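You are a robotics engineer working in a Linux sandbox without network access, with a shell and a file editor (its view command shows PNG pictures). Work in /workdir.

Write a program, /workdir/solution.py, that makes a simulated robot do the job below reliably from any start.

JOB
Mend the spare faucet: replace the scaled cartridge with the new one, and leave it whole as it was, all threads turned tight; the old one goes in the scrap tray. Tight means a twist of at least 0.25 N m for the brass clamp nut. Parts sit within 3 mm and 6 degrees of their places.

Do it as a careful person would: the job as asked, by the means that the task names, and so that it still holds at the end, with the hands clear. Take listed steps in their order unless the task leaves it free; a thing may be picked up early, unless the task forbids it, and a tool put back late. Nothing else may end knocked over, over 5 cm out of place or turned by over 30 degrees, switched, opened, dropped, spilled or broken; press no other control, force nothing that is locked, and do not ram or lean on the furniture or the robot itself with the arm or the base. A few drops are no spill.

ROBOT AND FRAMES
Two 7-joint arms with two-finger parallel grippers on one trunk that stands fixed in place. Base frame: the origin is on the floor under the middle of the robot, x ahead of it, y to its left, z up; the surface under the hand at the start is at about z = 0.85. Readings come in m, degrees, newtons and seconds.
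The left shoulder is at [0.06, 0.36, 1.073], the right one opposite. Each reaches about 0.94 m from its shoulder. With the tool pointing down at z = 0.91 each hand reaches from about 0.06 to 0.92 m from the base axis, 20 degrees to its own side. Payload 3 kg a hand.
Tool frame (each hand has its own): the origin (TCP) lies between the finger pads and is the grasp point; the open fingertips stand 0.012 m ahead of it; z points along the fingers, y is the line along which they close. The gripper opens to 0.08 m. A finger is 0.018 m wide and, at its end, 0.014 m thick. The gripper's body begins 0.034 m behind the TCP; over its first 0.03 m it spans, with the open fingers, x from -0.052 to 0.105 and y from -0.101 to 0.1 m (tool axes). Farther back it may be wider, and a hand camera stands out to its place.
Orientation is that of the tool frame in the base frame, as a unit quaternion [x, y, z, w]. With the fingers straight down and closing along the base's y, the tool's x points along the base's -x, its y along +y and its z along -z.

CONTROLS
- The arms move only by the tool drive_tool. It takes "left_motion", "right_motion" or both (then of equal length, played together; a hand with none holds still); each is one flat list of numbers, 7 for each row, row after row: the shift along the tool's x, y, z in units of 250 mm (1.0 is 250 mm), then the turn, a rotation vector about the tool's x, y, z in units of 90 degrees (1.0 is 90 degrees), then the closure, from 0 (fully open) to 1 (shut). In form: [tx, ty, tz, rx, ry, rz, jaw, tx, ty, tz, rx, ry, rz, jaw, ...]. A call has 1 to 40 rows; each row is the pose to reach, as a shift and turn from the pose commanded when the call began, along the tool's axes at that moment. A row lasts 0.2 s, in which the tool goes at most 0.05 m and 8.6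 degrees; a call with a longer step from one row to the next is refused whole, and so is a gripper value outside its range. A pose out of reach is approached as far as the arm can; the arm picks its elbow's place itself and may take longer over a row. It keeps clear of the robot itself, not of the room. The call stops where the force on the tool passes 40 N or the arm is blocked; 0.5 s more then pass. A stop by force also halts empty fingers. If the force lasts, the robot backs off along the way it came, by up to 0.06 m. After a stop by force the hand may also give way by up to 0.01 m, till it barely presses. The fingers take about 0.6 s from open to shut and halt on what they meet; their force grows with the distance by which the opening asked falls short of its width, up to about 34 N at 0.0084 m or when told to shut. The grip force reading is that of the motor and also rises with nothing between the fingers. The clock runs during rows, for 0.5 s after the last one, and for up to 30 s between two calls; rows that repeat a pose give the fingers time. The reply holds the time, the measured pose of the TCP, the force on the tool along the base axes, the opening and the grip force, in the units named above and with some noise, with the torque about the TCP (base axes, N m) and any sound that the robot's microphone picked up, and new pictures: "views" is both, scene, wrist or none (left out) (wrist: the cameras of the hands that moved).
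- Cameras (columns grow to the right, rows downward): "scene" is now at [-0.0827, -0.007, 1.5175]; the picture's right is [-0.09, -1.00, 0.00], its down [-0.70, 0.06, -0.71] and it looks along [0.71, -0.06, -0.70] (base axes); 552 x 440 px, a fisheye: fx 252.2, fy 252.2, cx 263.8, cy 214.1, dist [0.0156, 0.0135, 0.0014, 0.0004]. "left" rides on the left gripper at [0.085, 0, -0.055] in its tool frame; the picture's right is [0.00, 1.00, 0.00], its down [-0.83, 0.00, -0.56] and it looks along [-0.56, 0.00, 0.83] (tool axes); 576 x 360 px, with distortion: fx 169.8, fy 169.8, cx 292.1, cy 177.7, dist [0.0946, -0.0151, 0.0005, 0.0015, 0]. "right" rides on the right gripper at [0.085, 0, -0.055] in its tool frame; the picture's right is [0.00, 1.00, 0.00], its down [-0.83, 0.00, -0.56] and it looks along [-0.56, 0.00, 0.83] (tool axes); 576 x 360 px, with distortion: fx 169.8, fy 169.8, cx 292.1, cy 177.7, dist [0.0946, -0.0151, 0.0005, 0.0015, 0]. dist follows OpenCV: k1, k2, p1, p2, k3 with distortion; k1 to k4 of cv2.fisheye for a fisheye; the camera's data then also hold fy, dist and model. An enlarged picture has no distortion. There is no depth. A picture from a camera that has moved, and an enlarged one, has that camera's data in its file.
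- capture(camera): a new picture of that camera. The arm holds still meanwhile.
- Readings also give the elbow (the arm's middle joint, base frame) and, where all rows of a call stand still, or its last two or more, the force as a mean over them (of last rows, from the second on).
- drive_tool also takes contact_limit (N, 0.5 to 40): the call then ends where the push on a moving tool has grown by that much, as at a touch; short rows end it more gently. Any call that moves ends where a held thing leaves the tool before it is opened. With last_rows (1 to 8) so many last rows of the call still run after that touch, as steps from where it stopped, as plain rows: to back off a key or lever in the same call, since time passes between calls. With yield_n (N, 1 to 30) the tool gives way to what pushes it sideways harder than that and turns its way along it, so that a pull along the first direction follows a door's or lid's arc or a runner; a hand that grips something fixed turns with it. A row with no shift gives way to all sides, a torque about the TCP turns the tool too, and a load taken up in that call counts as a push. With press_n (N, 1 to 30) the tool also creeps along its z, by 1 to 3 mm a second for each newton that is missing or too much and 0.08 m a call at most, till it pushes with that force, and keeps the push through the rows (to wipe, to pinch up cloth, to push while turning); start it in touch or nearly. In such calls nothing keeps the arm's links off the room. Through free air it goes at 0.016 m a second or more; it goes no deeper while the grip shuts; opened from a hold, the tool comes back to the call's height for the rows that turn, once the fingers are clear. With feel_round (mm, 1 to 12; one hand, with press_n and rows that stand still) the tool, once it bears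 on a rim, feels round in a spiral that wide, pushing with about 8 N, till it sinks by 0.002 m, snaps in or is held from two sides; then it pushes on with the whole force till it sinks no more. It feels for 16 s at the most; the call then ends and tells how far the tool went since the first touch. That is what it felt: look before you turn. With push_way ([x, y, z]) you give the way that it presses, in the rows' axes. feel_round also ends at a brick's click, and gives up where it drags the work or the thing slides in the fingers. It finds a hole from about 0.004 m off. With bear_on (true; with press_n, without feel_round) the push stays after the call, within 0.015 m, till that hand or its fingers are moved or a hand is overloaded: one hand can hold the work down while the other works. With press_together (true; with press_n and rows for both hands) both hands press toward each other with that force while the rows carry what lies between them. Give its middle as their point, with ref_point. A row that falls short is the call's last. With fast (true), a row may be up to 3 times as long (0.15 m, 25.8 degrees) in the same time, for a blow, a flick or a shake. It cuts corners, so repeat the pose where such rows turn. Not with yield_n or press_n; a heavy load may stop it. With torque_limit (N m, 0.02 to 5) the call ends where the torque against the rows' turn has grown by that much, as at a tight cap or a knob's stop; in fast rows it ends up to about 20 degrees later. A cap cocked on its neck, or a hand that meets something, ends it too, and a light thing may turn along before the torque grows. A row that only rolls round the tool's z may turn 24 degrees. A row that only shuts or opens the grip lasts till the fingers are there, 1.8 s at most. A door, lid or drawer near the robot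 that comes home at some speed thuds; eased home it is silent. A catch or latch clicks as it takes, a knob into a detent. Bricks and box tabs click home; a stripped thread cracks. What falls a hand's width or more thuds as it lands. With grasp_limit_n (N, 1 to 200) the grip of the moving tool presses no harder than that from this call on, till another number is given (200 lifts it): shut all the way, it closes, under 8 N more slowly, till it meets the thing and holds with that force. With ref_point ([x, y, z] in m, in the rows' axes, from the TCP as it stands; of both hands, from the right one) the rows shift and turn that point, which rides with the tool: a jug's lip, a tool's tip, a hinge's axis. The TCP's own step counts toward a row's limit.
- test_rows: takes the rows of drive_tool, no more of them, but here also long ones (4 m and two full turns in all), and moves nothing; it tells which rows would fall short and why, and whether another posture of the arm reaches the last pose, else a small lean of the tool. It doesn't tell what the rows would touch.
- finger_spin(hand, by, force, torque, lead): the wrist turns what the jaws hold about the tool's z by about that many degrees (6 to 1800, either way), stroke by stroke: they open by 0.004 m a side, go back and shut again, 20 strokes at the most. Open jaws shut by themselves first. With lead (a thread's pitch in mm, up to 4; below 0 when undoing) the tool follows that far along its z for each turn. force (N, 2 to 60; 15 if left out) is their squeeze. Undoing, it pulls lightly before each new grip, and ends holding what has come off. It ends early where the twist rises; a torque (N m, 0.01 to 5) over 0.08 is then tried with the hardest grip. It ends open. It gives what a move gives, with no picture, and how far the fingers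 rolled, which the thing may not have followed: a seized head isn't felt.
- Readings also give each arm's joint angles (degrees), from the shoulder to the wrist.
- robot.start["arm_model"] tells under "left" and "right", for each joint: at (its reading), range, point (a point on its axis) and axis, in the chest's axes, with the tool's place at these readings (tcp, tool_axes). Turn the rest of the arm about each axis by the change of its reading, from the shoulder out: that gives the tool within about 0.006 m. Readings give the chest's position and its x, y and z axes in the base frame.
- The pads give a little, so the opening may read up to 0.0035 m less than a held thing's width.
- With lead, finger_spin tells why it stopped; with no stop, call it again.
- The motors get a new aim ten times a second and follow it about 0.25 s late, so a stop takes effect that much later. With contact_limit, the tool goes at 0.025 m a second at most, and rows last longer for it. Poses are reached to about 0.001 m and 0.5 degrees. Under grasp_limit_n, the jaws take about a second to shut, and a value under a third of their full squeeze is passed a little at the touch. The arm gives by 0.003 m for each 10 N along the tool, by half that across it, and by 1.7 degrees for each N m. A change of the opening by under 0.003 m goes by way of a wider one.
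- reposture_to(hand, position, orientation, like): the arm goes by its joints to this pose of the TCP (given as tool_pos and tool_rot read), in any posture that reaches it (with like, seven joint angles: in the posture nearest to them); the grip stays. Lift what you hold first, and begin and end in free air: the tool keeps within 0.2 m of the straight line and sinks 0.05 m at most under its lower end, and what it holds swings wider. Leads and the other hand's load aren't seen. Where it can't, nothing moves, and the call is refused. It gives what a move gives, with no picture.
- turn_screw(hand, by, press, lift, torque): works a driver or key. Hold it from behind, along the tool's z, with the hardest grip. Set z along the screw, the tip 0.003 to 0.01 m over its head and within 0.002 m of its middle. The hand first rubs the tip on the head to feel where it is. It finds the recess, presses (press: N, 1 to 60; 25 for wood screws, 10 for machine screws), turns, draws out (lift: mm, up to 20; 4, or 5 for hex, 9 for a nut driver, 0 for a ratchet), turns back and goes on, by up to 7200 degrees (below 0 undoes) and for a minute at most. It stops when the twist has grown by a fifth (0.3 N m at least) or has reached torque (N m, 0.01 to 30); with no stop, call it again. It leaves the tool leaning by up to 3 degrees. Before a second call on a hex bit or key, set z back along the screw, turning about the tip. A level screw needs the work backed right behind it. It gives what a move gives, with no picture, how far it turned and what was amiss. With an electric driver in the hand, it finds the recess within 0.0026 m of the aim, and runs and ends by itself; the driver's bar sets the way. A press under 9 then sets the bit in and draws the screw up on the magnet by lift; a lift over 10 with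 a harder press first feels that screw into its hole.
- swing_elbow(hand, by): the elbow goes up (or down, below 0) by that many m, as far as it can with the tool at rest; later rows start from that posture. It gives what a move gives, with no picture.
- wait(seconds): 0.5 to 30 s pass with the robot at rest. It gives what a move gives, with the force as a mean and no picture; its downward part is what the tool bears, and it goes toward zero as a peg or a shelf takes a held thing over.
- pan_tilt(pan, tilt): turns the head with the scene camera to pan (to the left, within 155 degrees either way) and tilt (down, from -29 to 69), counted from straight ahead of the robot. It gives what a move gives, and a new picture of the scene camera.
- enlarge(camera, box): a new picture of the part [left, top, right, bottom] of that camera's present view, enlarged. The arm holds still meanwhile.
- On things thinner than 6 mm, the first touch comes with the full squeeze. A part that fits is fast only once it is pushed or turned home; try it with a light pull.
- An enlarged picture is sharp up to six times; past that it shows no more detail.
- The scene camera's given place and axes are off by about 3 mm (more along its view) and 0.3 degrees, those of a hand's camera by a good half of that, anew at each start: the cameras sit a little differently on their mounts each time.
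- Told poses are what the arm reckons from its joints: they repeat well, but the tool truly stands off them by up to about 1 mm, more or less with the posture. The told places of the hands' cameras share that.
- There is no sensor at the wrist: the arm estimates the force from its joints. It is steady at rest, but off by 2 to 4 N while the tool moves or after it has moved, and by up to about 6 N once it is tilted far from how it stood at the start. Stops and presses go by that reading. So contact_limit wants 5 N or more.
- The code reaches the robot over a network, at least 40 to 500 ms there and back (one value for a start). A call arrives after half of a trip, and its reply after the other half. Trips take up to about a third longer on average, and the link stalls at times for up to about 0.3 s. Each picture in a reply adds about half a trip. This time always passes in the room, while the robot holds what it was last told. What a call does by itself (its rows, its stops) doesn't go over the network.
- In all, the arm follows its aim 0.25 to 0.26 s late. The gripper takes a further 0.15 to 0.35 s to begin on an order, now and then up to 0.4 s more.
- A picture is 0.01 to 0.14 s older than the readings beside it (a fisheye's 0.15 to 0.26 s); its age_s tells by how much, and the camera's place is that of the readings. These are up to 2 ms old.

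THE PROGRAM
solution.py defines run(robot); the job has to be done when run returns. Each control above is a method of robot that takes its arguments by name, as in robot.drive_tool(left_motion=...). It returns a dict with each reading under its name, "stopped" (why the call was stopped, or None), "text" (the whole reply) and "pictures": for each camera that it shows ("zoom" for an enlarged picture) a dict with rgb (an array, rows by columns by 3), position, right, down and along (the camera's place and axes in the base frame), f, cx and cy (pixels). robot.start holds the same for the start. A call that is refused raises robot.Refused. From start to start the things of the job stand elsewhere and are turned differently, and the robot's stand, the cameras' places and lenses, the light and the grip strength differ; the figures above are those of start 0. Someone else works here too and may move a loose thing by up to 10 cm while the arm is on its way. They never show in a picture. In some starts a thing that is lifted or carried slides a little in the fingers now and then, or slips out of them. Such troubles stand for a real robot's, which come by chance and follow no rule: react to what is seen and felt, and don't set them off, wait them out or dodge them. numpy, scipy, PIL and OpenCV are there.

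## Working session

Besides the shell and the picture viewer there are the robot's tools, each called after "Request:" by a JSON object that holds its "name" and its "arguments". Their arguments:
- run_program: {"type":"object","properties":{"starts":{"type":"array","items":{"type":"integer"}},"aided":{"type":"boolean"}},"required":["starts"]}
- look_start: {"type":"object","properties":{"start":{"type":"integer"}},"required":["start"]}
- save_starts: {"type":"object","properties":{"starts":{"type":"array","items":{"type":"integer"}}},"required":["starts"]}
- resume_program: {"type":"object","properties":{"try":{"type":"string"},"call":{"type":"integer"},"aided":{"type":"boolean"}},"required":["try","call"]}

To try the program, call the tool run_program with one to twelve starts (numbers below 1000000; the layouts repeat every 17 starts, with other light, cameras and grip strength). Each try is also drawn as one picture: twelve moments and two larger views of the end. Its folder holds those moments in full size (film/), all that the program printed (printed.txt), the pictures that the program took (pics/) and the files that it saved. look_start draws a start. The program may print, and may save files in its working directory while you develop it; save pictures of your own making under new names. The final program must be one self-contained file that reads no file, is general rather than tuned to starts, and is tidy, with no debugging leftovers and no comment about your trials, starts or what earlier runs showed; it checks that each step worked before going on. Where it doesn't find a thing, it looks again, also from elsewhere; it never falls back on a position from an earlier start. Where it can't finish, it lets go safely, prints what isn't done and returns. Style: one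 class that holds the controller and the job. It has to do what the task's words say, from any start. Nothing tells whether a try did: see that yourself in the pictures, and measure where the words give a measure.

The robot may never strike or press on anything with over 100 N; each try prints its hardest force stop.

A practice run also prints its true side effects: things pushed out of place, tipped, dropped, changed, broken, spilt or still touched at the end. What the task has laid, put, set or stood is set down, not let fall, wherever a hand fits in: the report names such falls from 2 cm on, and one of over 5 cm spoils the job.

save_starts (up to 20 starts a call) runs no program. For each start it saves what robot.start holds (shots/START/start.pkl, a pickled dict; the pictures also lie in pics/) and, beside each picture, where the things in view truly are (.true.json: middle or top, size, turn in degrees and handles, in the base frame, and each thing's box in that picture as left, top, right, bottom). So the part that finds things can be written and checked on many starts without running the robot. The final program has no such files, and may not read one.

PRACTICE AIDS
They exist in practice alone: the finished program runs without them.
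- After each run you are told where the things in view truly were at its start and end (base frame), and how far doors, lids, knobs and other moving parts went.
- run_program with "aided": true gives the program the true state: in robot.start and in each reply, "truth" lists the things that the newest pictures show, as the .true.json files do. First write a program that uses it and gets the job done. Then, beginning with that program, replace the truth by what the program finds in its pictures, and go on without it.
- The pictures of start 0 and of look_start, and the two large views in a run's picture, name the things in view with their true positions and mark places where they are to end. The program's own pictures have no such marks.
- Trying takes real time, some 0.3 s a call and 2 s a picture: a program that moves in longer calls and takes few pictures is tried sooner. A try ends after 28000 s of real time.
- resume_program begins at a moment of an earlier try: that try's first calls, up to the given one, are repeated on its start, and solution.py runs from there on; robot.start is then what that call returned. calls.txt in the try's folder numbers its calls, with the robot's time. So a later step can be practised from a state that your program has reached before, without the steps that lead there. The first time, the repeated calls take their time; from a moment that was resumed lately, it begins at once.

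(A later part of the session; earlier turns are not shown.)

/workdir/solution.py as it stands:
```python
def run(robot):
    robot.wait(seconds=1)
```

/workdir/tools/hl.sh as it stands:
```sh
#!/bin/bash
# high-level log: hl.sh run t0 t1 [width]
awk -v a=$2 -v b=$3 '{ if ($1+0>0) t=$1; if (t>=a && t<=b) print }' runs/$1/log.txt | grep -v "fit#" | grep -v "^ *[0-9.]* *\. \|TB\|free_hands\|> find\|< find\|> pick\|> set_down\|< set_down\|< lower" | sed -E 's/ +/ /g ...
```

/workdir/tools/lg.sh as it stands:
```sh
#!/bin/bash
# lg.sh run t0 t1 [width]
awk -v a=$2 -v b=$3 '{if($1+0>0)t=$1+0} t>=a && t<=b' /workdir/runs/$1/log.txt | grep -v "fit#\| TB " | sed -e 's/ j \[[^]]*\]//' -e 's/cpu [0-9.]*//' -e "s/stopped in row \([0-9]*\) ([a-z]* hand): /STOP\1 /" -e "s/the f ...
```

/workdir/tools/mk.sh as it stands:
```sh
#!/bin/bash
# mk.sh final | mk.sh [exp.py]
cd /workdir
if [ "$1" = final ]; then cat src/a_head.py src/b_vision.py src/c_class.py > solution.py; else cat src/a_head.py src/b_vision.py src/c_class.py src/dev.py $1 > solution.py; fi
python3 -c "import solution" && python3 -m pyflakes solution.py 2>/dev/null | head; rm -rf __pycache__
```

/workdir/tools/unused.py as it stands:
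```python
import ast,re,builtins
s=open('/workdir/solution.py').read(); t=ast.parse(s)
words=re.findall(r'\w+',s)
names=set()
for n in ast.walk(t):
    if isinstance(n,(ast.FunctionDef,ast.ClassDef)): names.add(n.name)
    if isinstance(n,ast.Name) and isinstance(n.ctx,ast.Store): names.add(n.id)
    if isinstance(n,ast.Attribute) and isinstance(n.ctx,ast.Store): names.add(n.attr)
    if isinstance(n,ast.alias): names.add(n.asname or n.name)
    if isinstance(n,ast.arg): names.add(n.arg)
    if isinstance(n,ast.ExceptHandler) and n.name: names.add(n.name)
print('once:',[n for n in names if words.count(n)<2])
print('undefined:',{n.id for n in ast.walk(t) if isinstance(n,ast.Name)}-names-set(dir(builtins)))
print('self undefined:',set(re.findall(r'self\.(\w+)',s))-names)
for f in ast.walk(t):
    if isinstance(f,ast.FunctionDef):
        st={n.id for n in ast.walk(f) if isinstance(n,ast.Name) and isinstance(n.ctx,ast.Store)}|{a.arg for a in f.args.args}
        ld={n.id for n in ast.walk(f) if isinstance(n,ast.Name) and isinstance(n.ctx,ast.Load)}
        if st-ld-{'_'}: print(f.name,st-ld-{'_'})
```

Request:
{"name": "resume_program", "arguments": {"try": "039_start41", "call": 56, "aided": true}}

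```text
start 41: the program ran to its end; ended at 97 s after 1 calls; force stops 0; side effects: none; picture: runs/041_start41/film.png
truly, at the start (base frame, m): faucet body middle [0.623, 0.135, 0.907], turned -107.0 degrees; cartridge middle [0.385, 0.148, 0.886], turned -13.0 degrees; chrome cover middle [0.634, 0.17, 0.975], turned -107.0 degrees; faucet lever middle [0.625, 0.14, 1.009], turned -107.0 degrees; spare scrap top [0.67, -0.14, 0.854], turned -90.0 degrees; spares pad middle [0.436, 0.151, 0.853], turned -84.0 degrees; side plate middle [0.475, -0.18, 0.86], turned -90.0 degrees; scrap tray middle [0.67, -0.14, 0.865], turned -90.0 degrees
truly, at the end (base frame, m): faucet body middle [0.623, 0.135, 0.907], turned -107.0 degrees; cartridge middle [0.385, 0.148, 0.886], turned -13.0 degrees; brass clamp nut middle [0.634, 0.17, 0.972], turned -107.0 degrees; chrome cover middle [0.634, 0.17, 0.975], turned -107.0 degrees; faucet lever middle [0.441, 0.274, 0.864], turned -95.0 degrees; scaled cartridge middle [0.634, 0.17, 0.977], turned -107.0 degrees; spare scrap top [0.67, -0.14, 0.854], turned -90.0 degrees; faucet leaflet middle [0.868, 0.037, 0.983], turned -83.0 degrees; spares pad middle [0.436, 0.151, 0.853], turned -84.0 degrees; dish rack middle [0.59, -0.58, 0.913], turned -90.0 degrees; scrap tray middle [0.67, -0.14, 0.865], turned -90.0 degrees; side plate middle [0.475, -0.18, 0.86], turned -90.0 degrees
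```

```bash
cd /workdir; tools/hl.sh 039_start41 1175 1445 150 | grep "INJECT\|< exam\|plan_\|in_hand\|> lower\|insert\|screw_down\|is_home\|confirm\|MOVED" | cut -c1-150; echo; tools/hl.sh 039_start41 1705 1850 150 | grep "INJECT\|< exam\|plan_\|in_hand\|> lower\|insert\|is_home\|confirm\|MOVED" | cut -c1-150; tools/lg.sh 039_start41 1182 1189 200; tools/lg.sh 039_start41 1715 1722 200
```

```text
1178.6 < in_hand True [ 0. -0.2 18.2] lean 0.0@147 x@34.7 
1178.6 > insert nut
1182.0 INJECT nut
1183.9 MOVED cover [0.475, 0.04, 0.867] 0 -> [0.463, 0.019, 0.867] 0
1210.6 < examine nut (0.8638, [468.2 61. 870.4] lean 89.2@160 x@68.8) TRUE [455. 67. 870.] tilt 90 yaw -110.0
1227.3 < examine cover (0.7639, [463. 18.1 849.9] lean 0.6@0 x@-0.0) TRUE [463. 19. 867.] tilt 0 yaw -102.0
1227.3 < plan_grasp nut cost=327.4 hand=left tool=[454.5 66.1 884.6] lean 162.9@16 x@72.3 opening=0.05658 width=None TRUE [455. 67. 870.] tilt 90 yaw 
1239.3 < confirm nut True TRUE [455. 67. 870.] tilt 90 yaw -110.0
1246.5 MOVED brass nut [0.455, 0.067, 0.87] 90 -> [0.458, 0.065, 0.875] 107
1248.5 < in_hand False [-3.6 10.6 16.4] lean 75.0@-92 x@163.3 
1248.5 < plan_set_down ([620. 316. 850.], 260, 44) 
1248.5 > lower left [620. 316. 850.] 260 44
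1254.3 < in_hand False [-3.6 10.6 16.4] lean 75.0@-92 x@163.3 
1286.8 < examine nut (0.8446, [635.4 315. 870.6] lean 89.7@172 x@80.7) TRUE [621. 318. 871.] tilt 90 yaw -99.0
1286.8 < plan_grasp nut cost=59.06 hand=left tool=[617.6 317.6 870.7] lean 155.0@-8 x@171.6 opening=0.06138 width=0.041 TRUE [621. 318. 871.] tilt 90 
1295.4 < confirm nut True TRUE [621. 318. 871.] tilt 90 yaw -99.0
1305.0 < in_hand True [-15.7 -0.2 8.8] lean 61.8@180 x@34.4 
1305.0 < plan_set_down ([428. 352. 850.], 260, 10) 
1305.0 > lower left [428. 352. 850.] 260 10
1311.2 < in_hand True [-15.8 -0.1 7.9] lean 63.7@180 x@36.1 
1335.3 < examine nut (0.9293, [428.4 357.1 850. ] lean 1.2@53 x@0.1) TRUE [428. 358. 864.] tilt 0 yaw -102.0
1335.3 < plan_grasp nut cost=1.711 hand=left tool=[428.6 357.4 868. ] lean 179.4@173 x@82.8 opening=0.06138 width=0.041 TRUE [428. 358. 864.] tilt 0 y
1345.4 < confirm nut True TRUE [428. 358. 864.] tilt 0 yaw -102.0
1354.8 < in_hand True [ 0. 0.2 18.4] lean 0.7@-154 x@97.7 
1354.8 > insert nut
1358.7 < in_hand True [ 0.2 0.1 18.4] lean 0.0@-151 x@97.7 
1366.3 < insert nut TRUE [633. 170. 977.] tilt 0 yaw -105.0
1366.3 > screw_down
1423.3 < screw_down 
1438.4 < is_home nut True TRUE [633. 170. 972.] tilt 0 yaw -133.0
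1438.4 < plan_grasp cover cost=0.6425 hand=left tool=[463.3 18.1 870.9] lean 179.4@165 x@75.2 opening=0.0688 width=0.0488 TRUE [464. 16. 867.] tilt 0 
1443.3 < confirm cover True TRUE [464. 16. 867.] tilt 0 yaw -104.0

1710.4 < in_hand True [-0.3 -1.3 21.7] lean 8.0@29 x@-46.8 
1710.4 > insert lever
1715.1 INJECT lever
1758.7 < examine lever (0.6859, [558.6 232.7 854.7] lean 16.4@-119 x@-142.9) TRUE [533. 211. 862.] tilt 17 yaw -142.0
1758.7 < plan_grasp lever cost=229 hand=left tool=[513. 194.6 869.4] lean 171.9@91 x@38.3 opening=0.03928 width=0.018 TRUE [533. 211. 862.] tilt 17 ya
1774.0 < confirm lever True TRUE [533. 211. 862.] tilt 17 yaw -142.0
1782.8 < in_hand True [59. -0.4 20.3] lean 11.3@1 x@-0.0 
1782.8 < plan_set_down ([524. 256. 850.], 160, 0) 
1782.8 > lower left [524. 256. 850.] 160 0
1786.4 < in_hand True [58.7 -0.6 20.6] lean 11.0@2 x@-0.1 
1795.4 < confirm lever True TRUE [495. 265. 866.] tilt 0 yaw 160.0
1795.4 < plan_grasp lever cost=2.916 hand=left tool=[524.3 254.4 865.1] lean 180.0@-110 x@-19.9 opening=0.05574 width=0.0357 TRUE [495. 265. 866.] til
1797.9 < confirm lever True TRUE [495. 265. 866.] tilt 0 yaw 160.0
1807.4 < in_hand True [ 0.3 -0. 15.4] lean 0.0@4 x@0.6 
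1807.4 > insert lever
1811.6 < in_hand True [ 0.6 -0. 15.3] lean 0.0@26 x@0.1 
1823.2 < insert lever TRUE [ 623. 140. 1009.] tilt 0 yaw -109.0
1838.1 < is_home lever True TRUE [ 623. 140. 1009.] tilt 0 yaw -109.0
1182.0 . 497 drive l 11 [ 618.9 141.6 1042. ] y-104.8 t16.6 F [-1.0, 1.2, -0.7] Tz 0.02 w 0.0408 43.1 
1182.0 INJECT clamp nut
1183.9 MOVED chrome cover [0.475, 0.04, 0.867] 0 -> [0.463, 0.019, 0.867] 0
1183.9 . 498 drive l 3 [ 616.5 130.2 1052. ] y-104.8 t16.6 F [-1.3, 2.1, -1.5] Tz 0.11 w 0.0528 0.0 
1185.0 . 499 drive l 2 [ 617. 130.4 1092.3] y-104.8 t16.6 F [-0.5, 1.1, -1.3] Tz -0.11 w 0.0528 0.0 
1186.5 . 500 drive l 1 [ 616.9 130.2 1092.3] y-104.8 t16.6 F [-0.8, 1.6, -1.8] Tz -0.06 w 0.0 29.1 
the clamp nut slipped out of the fingers; taking the step up again
1186.5 > free_hands <bound method traced.<locals>.f of <<run_path>.Dev object at 0x7fdfae4cdd30>>
1186.5 < free_hands 
1186.5 > put_on clamp nut
1186.5 > inspect clamp nut
1715.1 . 734 drive l 9 [572.4 215. 997.8] y-155.6 t17.4 F [-1.6, 1.5, -2.4] Tz -0.21 w 0.0348 42.8 
1715.1 INJECT lever
1716.7 . 735 drive l 3 [ 575.7 226.7 1008.8] y-155.2 t17.1 F [-1.5, 0.3, -2.6] Tz -0.14 w 0.0468 0.0 heard: thud
1717.8 . 736 drive l 2 [ 575.8 226.7 1048.2] y-155.2 t17.1 F [-0.7, 1.3, -1.8] Tz -0.13 w 0.0468 0.2 
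1719.2 . 737 drive l 1 [ 575.7 226.8 1048.5] y-155.2 t17.1 F [-1.3, 1.4, -1.4] Tz -0.16 w 0.0 32.4 
the lever slipped out of the fingers; taking the step up again
1719.2 > free_hands <bound method traced.<locals>.f of <<run_path>.Dev object at 0x7fdfae4cdd30>>
1719.2 < free_hands 
1719.2 > put_on lever
1719.2 > inspect lever
```

```bash
cd /workdir && tools/mk.sh final && wc -l solution.py && awk 'length>120' solution.py | head && python3 tools/unused.py && ls runs | tail -5
```

```text
1572 solution.py
once: ['__init__']
undefined: set()
self undefined: set()
likeliest {'mark'}
039_start46
039_start47
039_start48
040_start41
041_start41
```

```bash
cd /workdir && cp solution.py cand_042.py.txt && sed -n 1,330p solution.py
```

```text
"""Replace the cartridge of the spare faucet.

Lever, cover and clamp nut come off and are set down on bare counter, the scaled
cartridge goes into the scrap tray, and the faucet is built up again round the new one.
Things are located by fitting the edges of their shapes to enlarged pictures.
A pose is a pair (rotation matrix, position in m); a part's origin is the middle of its foot.
"""
from collections import namedtuple
from itertools import product
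from operator import itemgetter
from types import SimpleNamespace as Record

import cv2
import numpy as np
from scipy.spatial.transform import Rotation

Grip = namedtuple("Grip", "point width squeeze tip rise cost", defaults=(None, None, 0, 0))

COUNTER = 0.85
DEEPEST = COUNTER - 0.019
AHEAD, LEFT, UP = np.eye(3)
FINGERS_DOWN = np.diag([-1.0, 1.0, -1.0])
SIDE = {"left": 1, "right": -1}
OTHER = {"left": "right", "right": "left"}

LEVER, COVER, NUT, OLD, NEW = "lever", "chrome cover", "clamp nut", "scaled cartridge", "new cartridge"
BODY, TRAY = "faucet body", "scrap tray"
PLAIN, BRASS, BLUE, RED = range(4)

# Shapes in mm. drums: (radius, foot, top, colour); rings: (radius, height, weight);
# bars: (middle, half size, rise in degrees, bevel, weight).
CARTRIDGE_RINGS = [(3.95, 60, 1.5), (4.9, 58.5, 0.5), (4.8, 35.5, 1), (12.3, 35.3, 1), (12.2, 0.5, 1)]
SHAPES = {
    BODY: dict(drums=[(29, 25, 28, PLAIN), (24.4, 28, 106.8, PLAIN), (16.45, 107, 113.4, BRASS)],
               rings=[(28.1, 30, 0.2), (24.4, 106.9, 1), (16.5, 107.5, 0.5), (16.45, 113.45, 0.5),
                      (15.35, 115.3, 1), (13.9, 115.3, 1), (12.9, 114.2, 1)],
               bars=[((30, 0, 12), (110, 70, 11.8), 0, 0, 0.2), ((83, 0, 77.8), (62, 10, 11), 16, 0, 0),
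                     ((143, 0, 82), (11, 11, 12), 0, 0, 0)]),
    OLD: dict(drums=[(12.4, 0, 35.3, PLAIN), (4.9, 35.5, 58.5, BRASS)], rings=CARTRIDGE_RINGS),
    NEW: dict(drums=[(12.4, 0, 35.3, BLUE), (4.9, 35.5, 58.5, BRASS)], rings=CARTRIDGE_RINGS),
    NUT: dict(drums=[(20.5, 0, 28.5, BRASS)],
              rings=[(6.8, 29.2, 1.5), (20.47, 28.5, 1), (20.7, 11.8, 0.3), (20.5, 0.7, 1), (17, 0, 1)]),
    COVER: dict(drums=[(24.4, 0, 30.7, PLAIN), (19.8, 30.7, 35.1, PLAIN)],
                rings=[(6.9, 35.2, 1.5), (19.85, 35.2, 1), (24.37, 30.7, 1), (24.35, 0.35, 0.5), (21.5, 0, 1)]),
    LEVER: dict(drums=[(17.85, 0, 22, PLAIN), (13.9, 22, 26, PLAIN)],
                rings=[(13.9, 26.15, 1.5), (17.87, 22.1, 1.5), (17.8, 0.4, 0.7), (5.2, 0, 1.5)],
                bars=[((47, 0, 22.9), (32.5, 9, 4.4), 9, 2, 0.3)]),
    TRAY: dict(bars=[((0, y, 15), (75, 1.5, 15), 0, 0, 0) for y in (-53.5, 53.5)]
               + [((x, 0, 15), (1.5, 55, 15), 0, 0, 0) for x in (-73.5, 73.5)]),
}

# home: height of the mounted part's foot over the counter; entry: how far over that it first meets the faucet;
# hold: height of the usual grasp point over its foot; colour: what gives it away from afar;
# slants: angles off the upright from which it settles on its foot when let go.
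CARTRIDGE = dict(home=0.097, entry=0.019, width=0.0248, hold=0.0325, middle=UP * 0.028, slants=(0, 8, 16))
SQUAT = (0, 10, 20, 28, 34, 38, 44)
PARTS = {
    LEVER: Record(home=0.1423, entry=0.015, width=0.0357, hold=0.0155, colour=PLAIN, middle=AHEAD * 0.025 + UP * 0.016,
                  slants=SQUAT),
    COVER: Record(home=0.1071, entry=0.031, width=0.0488, hold=0.021, colour=PLAIN, middle=UP * 0.018, slants=SQUAT),
    NUT: Record(home=0.108, entry=0.025, width=0.041, hold=0.018, colour=BRASS, middle=UP * 0.015, slants=SQUAT),
    OLD: Record(colour=BRASS, **CARTRIDGE),
    NEW: Record(colour=BLUE, **CARTRIDGE),
}
LYING = (90, 100, 110, 180)

# Other grips, for a part that lies where the usual one does not fit. squeeze: the only direction in which the
# fingers can close, if there is just one; tip: what should point up when it is set down; rise: extra height.
CARTRIDGE_GRIPS = [Grip(UP * 0.049, 0.0097, tip=UP, cost=100), Grip(UP * 0.03, 0.06, squeeze=UP, cost=220)]
SPARE_GRIPS = {
    LEVER: [Grip(UP * 0.002, 0.0357, squeeze=AHEAD, tip=UP, rise=0.006),
            Grip((0.063, 0, 0.0254), 0.0088, squeeze=(-0.156, 0, 0.988), tip=AHEAD, cost=100),
            Grip((0.055, 0, 0.0242), 0.018, squeeze=LEFT, cost=220), Grip(UP * 0.013, 0.026, squeeze=UP, cost=220)],
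    COVER: [Grip(UP * 0.0176, 0.0352, squeeze=UP, rise=0.018, cost=220)],
    NUT: [Grip(UP * 0.0146, 0.029, squeeze=UP, rise=0.014, cost=220)],
    OLD: CARTRIDGE_GRIPS,
    NEW: CARTRIDGE_GRIPS,
}

LEAFLET_FACE = np.array([0.88, 0.47])
CELL = 0.004
GRID = np.dstack(np.meshgrid(np.arange(0.2, 1.0, CELL), np.arange(-0.5, 0.7, CELL), [COUNTER], indexing="ij"))
WORK_BAND = (GRID[..., 0] > 0.52) & (GRID[..., 0] < 0.8)
DIRECTIONS = 12
PASSABLE = 0.38
ANY_WAY = (0.006, 0.006, 0.008, 10, 10, 10)

WIDEST = 0.08
SHUT = 0.001
THREAD_PITCH = 0.0015
THREAD_LENGTH = 0.0045
TIGHT = 0.25
TWIST_MARGIN = 0.2
STANDOFF = 0.07
HEADROOM = 0.065
REST = {"left": (0.45, 0.45, 1.22), "right": (0.47, -0.43, 1.22)}
LOOKOUTS = [(0.55, 0.08, 1.2), (0.6, 0.38, 1.2), (0.45, -0.12, 1.2)]

# Places on the spout and round the foot, in the faucet's frame, where a part does not show from afar; two a lookout.
NOOKS = np.array([[(0.055, 0, 0.08), (0.065, 0, 0.04)], [(0.02, -0.055, 0.04), (0.02, 0.055, 0.04)],
                  [(-0.05, -0.035, 0.04), (-0.05, 0.035, 0.04)]])


def turn(axis, degrees):
    return Rotation.from_rotvec(np.multiply(axis, degrees), degrees=True).as_matrix()


def rotation_vector(rotation):
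    return Rotation.from_matrix(rotation).as_rotvec(degrees=True)


def length(vectors):
    return np.linalg.norm(vectors, axis=-1)


def unit(vectors):
    return vectors / (length(vectors)[..., None] + 1e-12)


def heading(vector):
    return np.degrees(np.arctan2(vector[1], vector[0]))


def lean(vector):
    """Angle between a unit vector and the upward direction."""
    return np.degrees(np.arccos(np.clip(vector[2], -1, 1)))


def wrap(degrees):
    return (degrees + 180) % 360 - 180


def chain(outer, inner):
    return outer[0] @ inner[0], outer[1] + outer[0] @ inner[1]


def invert(pose):
    return pose[0].T, -pose[0].T @ pose[1]


def raised(pose, height):
    return pose[0], pose[1] + UP * height


def outward(pose, points):
    return points @ pose[0].T + pose[1]


def inward(pose, points):
    return (points - pose[1]) @ pose[0]


def circle(count):
    angles = np.arange(count) * 2 * np.pi / count
    return np.c_[np.cos(angles), np.sin(angles), np.zeros(count)]


def camera_pose(picture):
    return np.array([picture[key] for key in ("right", "down", "along")]).T, np.array(picture["position"], float)


def righting(vector, short=0):
    """The smallest rotation that brings a unit vector upright, or to within so many degrees of that."""
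    return turn(unit(np.cross(vector, UP) + 1e-9 * AHEAD), max(lean(vector) - short, 0))


def pointing_down(yaw, tilt=0):
    """Tool orientation whose camera looks toward yaw; a tilt above zero lowers the camera's side."""
    return turn(UP, yaw) @ turn(LEFT, -tilt) @ FINGERS_DOWN


def swing_and_yaw(rotation):
    """A tool orientation as the lean of its fingers (a rotation vector) and its yaw."""
    upright = righting(-rotation[:, 2])
    return rotation_vector(upright.T), heading(-(upright @ rotation)[:, 0])


def withdrawn(tool, distance):
    return tool[0], tool[1] - distance * tool[0][:, 2]


def lattice(*spans):
    """Points that fill a box given by its spans in mm."""
    axes = [np.linspace(low, high, int(np.ceil(abs(high - low) / 15)) + 1) for low, high in spans]
    return np.array(list(product(*axes))) / 1000


FINGER = np.vstack([lattice((-9, 9), (0, 14), (-12, 12)), lattice((-12, 12), (12, 27), (-34, -22))])
HAND = np.vstack([lattice((-14, 14), (-93, 93), (-34, -34)), lattice((-20, 20), (-100, 100), (-60, -45)),
                  lattice((-52, -30), (-17, 17), (-75, -45)), lattice((75, 95), (-17, 17), (-48, -48)),
                  lattice((60, 105), (-17, 17), (-75, -60)), lattice((-22, 22), (-100, 100), (-100, -100))])


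def build_shape(*names):
    """Solids, edge samples and colour samples of one part, or of the body with parts mounted on it."""
    drums, bars, edges, paint = [], [], [], []
    for name in names:
        foot = PARTS[name].home * 1000 if BODY in names and name != BODY else 0
        for radius, low, high, colour in SHAPES[name].get("drums", []):
            drums.append(np.array([radius, foot + low, foot + high]) / 1000)
            bands = [(radius, z) for z in np.arange(high - 3, low + 6, -7)]
            bands += [(0.75 * radius, high), (0.92 * radius, low)] * (name != BODY)
            paint += [[*(r * way + UP * (foot + z)), colour] for r, z in bands for way in circle(int(r))]
        for radius, height, weight in SHAPES[name].get("rings", []):
            edges += [[*(radius * way + UP * (foot + height)), *np.cross(UP, way), weight]
                      for way in circle(int(3 * radius) + 6)]
        for middle, half, rise, bevel, weight in SHAPES[name].get("bars", []):
            pose = turn(LEFT, -rise), np.add(middle, UP * foot)
            bars.append(((pose[0], pose[1] / 1000), (np.array(half) - bevel / 2) / 1000))
            for along, first, second in product(range(3 * (weight > 0)), (-1, 1), (-1, 1)):
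                way, one, two = np.roll(np.eye(3), -along, axis=0)
                for inset in [first * one, second * two][:1 + (bevel > 0)]:
                    corner = (first * one + second * two) * half - bevel * inset
                    edges += [[*outward(pose, corner + way * t), *(pose[0] @ way), 3 * weight]
                              for t in np.arange(3 - half[along], half[along] - 2, 6)]
    edges, paint = np.reshape(edges, (-1, 7)), np.reshape(paint, (-1, 4))
    return Record(drums=drums, bars=bars, points=edges[:, :3] / 1000, tangents=edges[:, 3:6], weights=edges[:, 6],
                  spots=paint[:, :3] / 1000, colours=paint[:, 3].astype(int),
                  surface=np.vstack([edges[:, :3], paint[:, :3]]) / 1000)


def distance_to(shape, pose, points):
    """Distance of points from a shape, below zero inside it."""
    local = inward(pose, points)
    across = length(local[..., :2])
    excesses = [np.stack([across - radius, abs(local[..., 2] - (low + high) / 2) - (high - low) / 2], -1)
                for radius, low, high in shape.drums]
    excesses += [abs(inward(frame, local)) - half for frame, half in shape.bars]
    return np.min([length(np.maximum(e, 0)) + np.minimum(e.max(-1), 0) for e in excesses], axis=0)


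def log_colours(picture):
    return cv2.GaussianBlur(np.log(picture["rgb"].astype(np.float32) + 20), (0, 0), 1.1)


def colour_cast(picture):
    logs = log_colours(picture)[picture["rgb"].min(2) > 50]
    return np.median(logs - logs.mean(1, keepdims=True), axis=0)


def make_view(picture, eye, cast, screens=()):
    """A picture with its camera, its gradients in units of its grain, and the colour class of each pixel."""
    red, green, blue = cv2.split(log_colours(picture) - cast)
    tones = np.dstack([(red + green + blue) / 3, 0.7 * (red - blue)])
    slopes = np.dstack([cv2.Sobel(tones, cv2.CV_32F, 1, 0), cv2.Sobel(tones, cv2.CV_32F, 0, 1)]) / 8
    colours = np.select([(red - green > 0.4) & (green - blue < 0.3), (red - blue > 0.33) & (green - blue > 0.2),
                         (blue - red > 0.3) & (blue - green > 0.19)], [RED, BRASS, BLUE], PLAIN)
    return Record(tones=tones, slopes=slopes / max(np.median(length(slopes)), 0.003), colours=colours.astype(np.uint8),
                  eye=eye, axes=np.array([picture[key] for key in ("right", "down", "along")]), focal=picture["f"],
                  centre=np.array([picture["cx"], picture["cy"]]), screens=list(screens), maps={})


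def project(view, points):
    seen = (points - view.eye) @ view.axes.T
    return view.centre + view.focal * seen[..., :2] / np.maximum(seen[..., 2:], 1e-3)


def shifted_pixels(view, points, shifts):
    """Flat pixel indices of the points, a row for each shift."""
    x, y, z = ((view.axes @ (points - view.eye).T).astype(np.float32)[:, None]
               + (view.axes @ shifts.T).astype(np.float32)[..., None])
    height, width = view.colours.shape
    scale = view.focal / np.maximum(z, 1e-3)
    return ((y * scale + float(view.centre[1] + 0.5)).clip(0, height - 1).astype(np.int32) * width
            + (x * scale + float(view.centre[0] + 0.5)).clip(0, width - 1).astype(np.int32))


def sample(image, pixels, mode=cv2.INTER_LINEAR):
    if not pixels.size:
        return np.zeros(pixels.shape[:-1] + image.shape[2:])
    return cv2.remap(image, pixels.astype(np.float32), None, mode)


def behind_bar(frame, half, points, eye):
    start = inward(frame, points)
    ray = inward(frame, eye) - start + 1e-12
    near, far = (-half - start) / ray, (half - start) / ray
    return np.maximum(np.minimum(near, far).max(-1), 0) < np.minimum(np.maximum(near, far).min(-1), 1)


def in_sight(view, points):
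    """Which points lie in the picture and are not hidden by the shapes known to stand in the view."""
    pixels = project(view, points)
    seen = ((pixels > 3) & (pixels < np.array(view.colours.shape[::-1]) - 4)).all(-1)
    for shape, pose in view.screens:
        seen &= exposed(shape, inward(pose, points).reshape(-1, 3), inward(pose, view.eye)).reshape(seen.shape)
    return seen


def exposed(shape, points, eye, skin=3e-4):
    """Which points a shape does not hide from the eye, all in the shape's own frame."""
    ray = eye - points + 1e-12
    nearest = -(points * ray)[:, :2].sum(1) / (ray[:, :2] ** 2).sum(1)
    hidden = np.zeros(len(points), bool)
    for radius, low, high in shape.drums:
        ends = (np.array([[low + skin], [high - skin]]) - points[:, 2]) / ray[:, 2]
        enter, leave = np.maximum(ends.min(0), 0), ends.max(0)
        closest = points + np.clip(nearest, enter, leave)[:, None] * ray
        hidden |= (leave > enter) & (length(closest[:, :2]) < radius - skin)
    for frame, half in shape.bars:
        hidden |= behind_bar(frame, half - skin, points, eye)
    return ~hidden


def outline(view, shape, pose):
    """Points, picture directions and weights of the edges that a shape turns toward a camera."""
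    eye = inward(pose, view.eye)
    points, tangents, weights = [shape.points], [shape.tangents], [shape.weights]
    for (radius, low, high), side in product(shape.drums, (-1, 1)):
        if length(eye[:2]) > 1.2 * radius:
            angle = np.arctan2(eye[1], eye[0]) + side * np.arccos(radius / length(eye[:2]))
            heights = np.arange(low + 0.003, high - 0.002, 0.003)
            points.append(radius * np.array([np.cos(angle), np.sin(angle), 0]) + np.outer(heights, UP))
            tangents.append(np.outer(np.ones(len(heights)), UP))
            weights.append(np.full(len(heights), length(unit(eye - UP * high)[:2])))
    points, tangents, weights = map(np.concatenate, (points, tangents, weights))
    keep = exposed(shape, points, eye)
    points, tangents = outward(pose, points[keep]), tangents[keep] @ pose[0].T
    return points, unit(project(view, points + 1e-4 * tangents) - project(view, points)), weights[keep]


def direction_classes(ways):
    return np.round(heading(ways.T) * DIRECTIONS / 180).astype(int) % DIRECTIONS


def balanced(ways, weights):
    """Weights cut down where many edges run the same way, so that a few straight lines cannot pass for a part."""
    classes = direction_classes(ways)
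    totals = np.bincount(classes, weights, DIRECTIONS)
    shares = (totals + np.roll(totals, 1) + np.roll(totals, -1)) / (weights.sum() + 1e-9)
```

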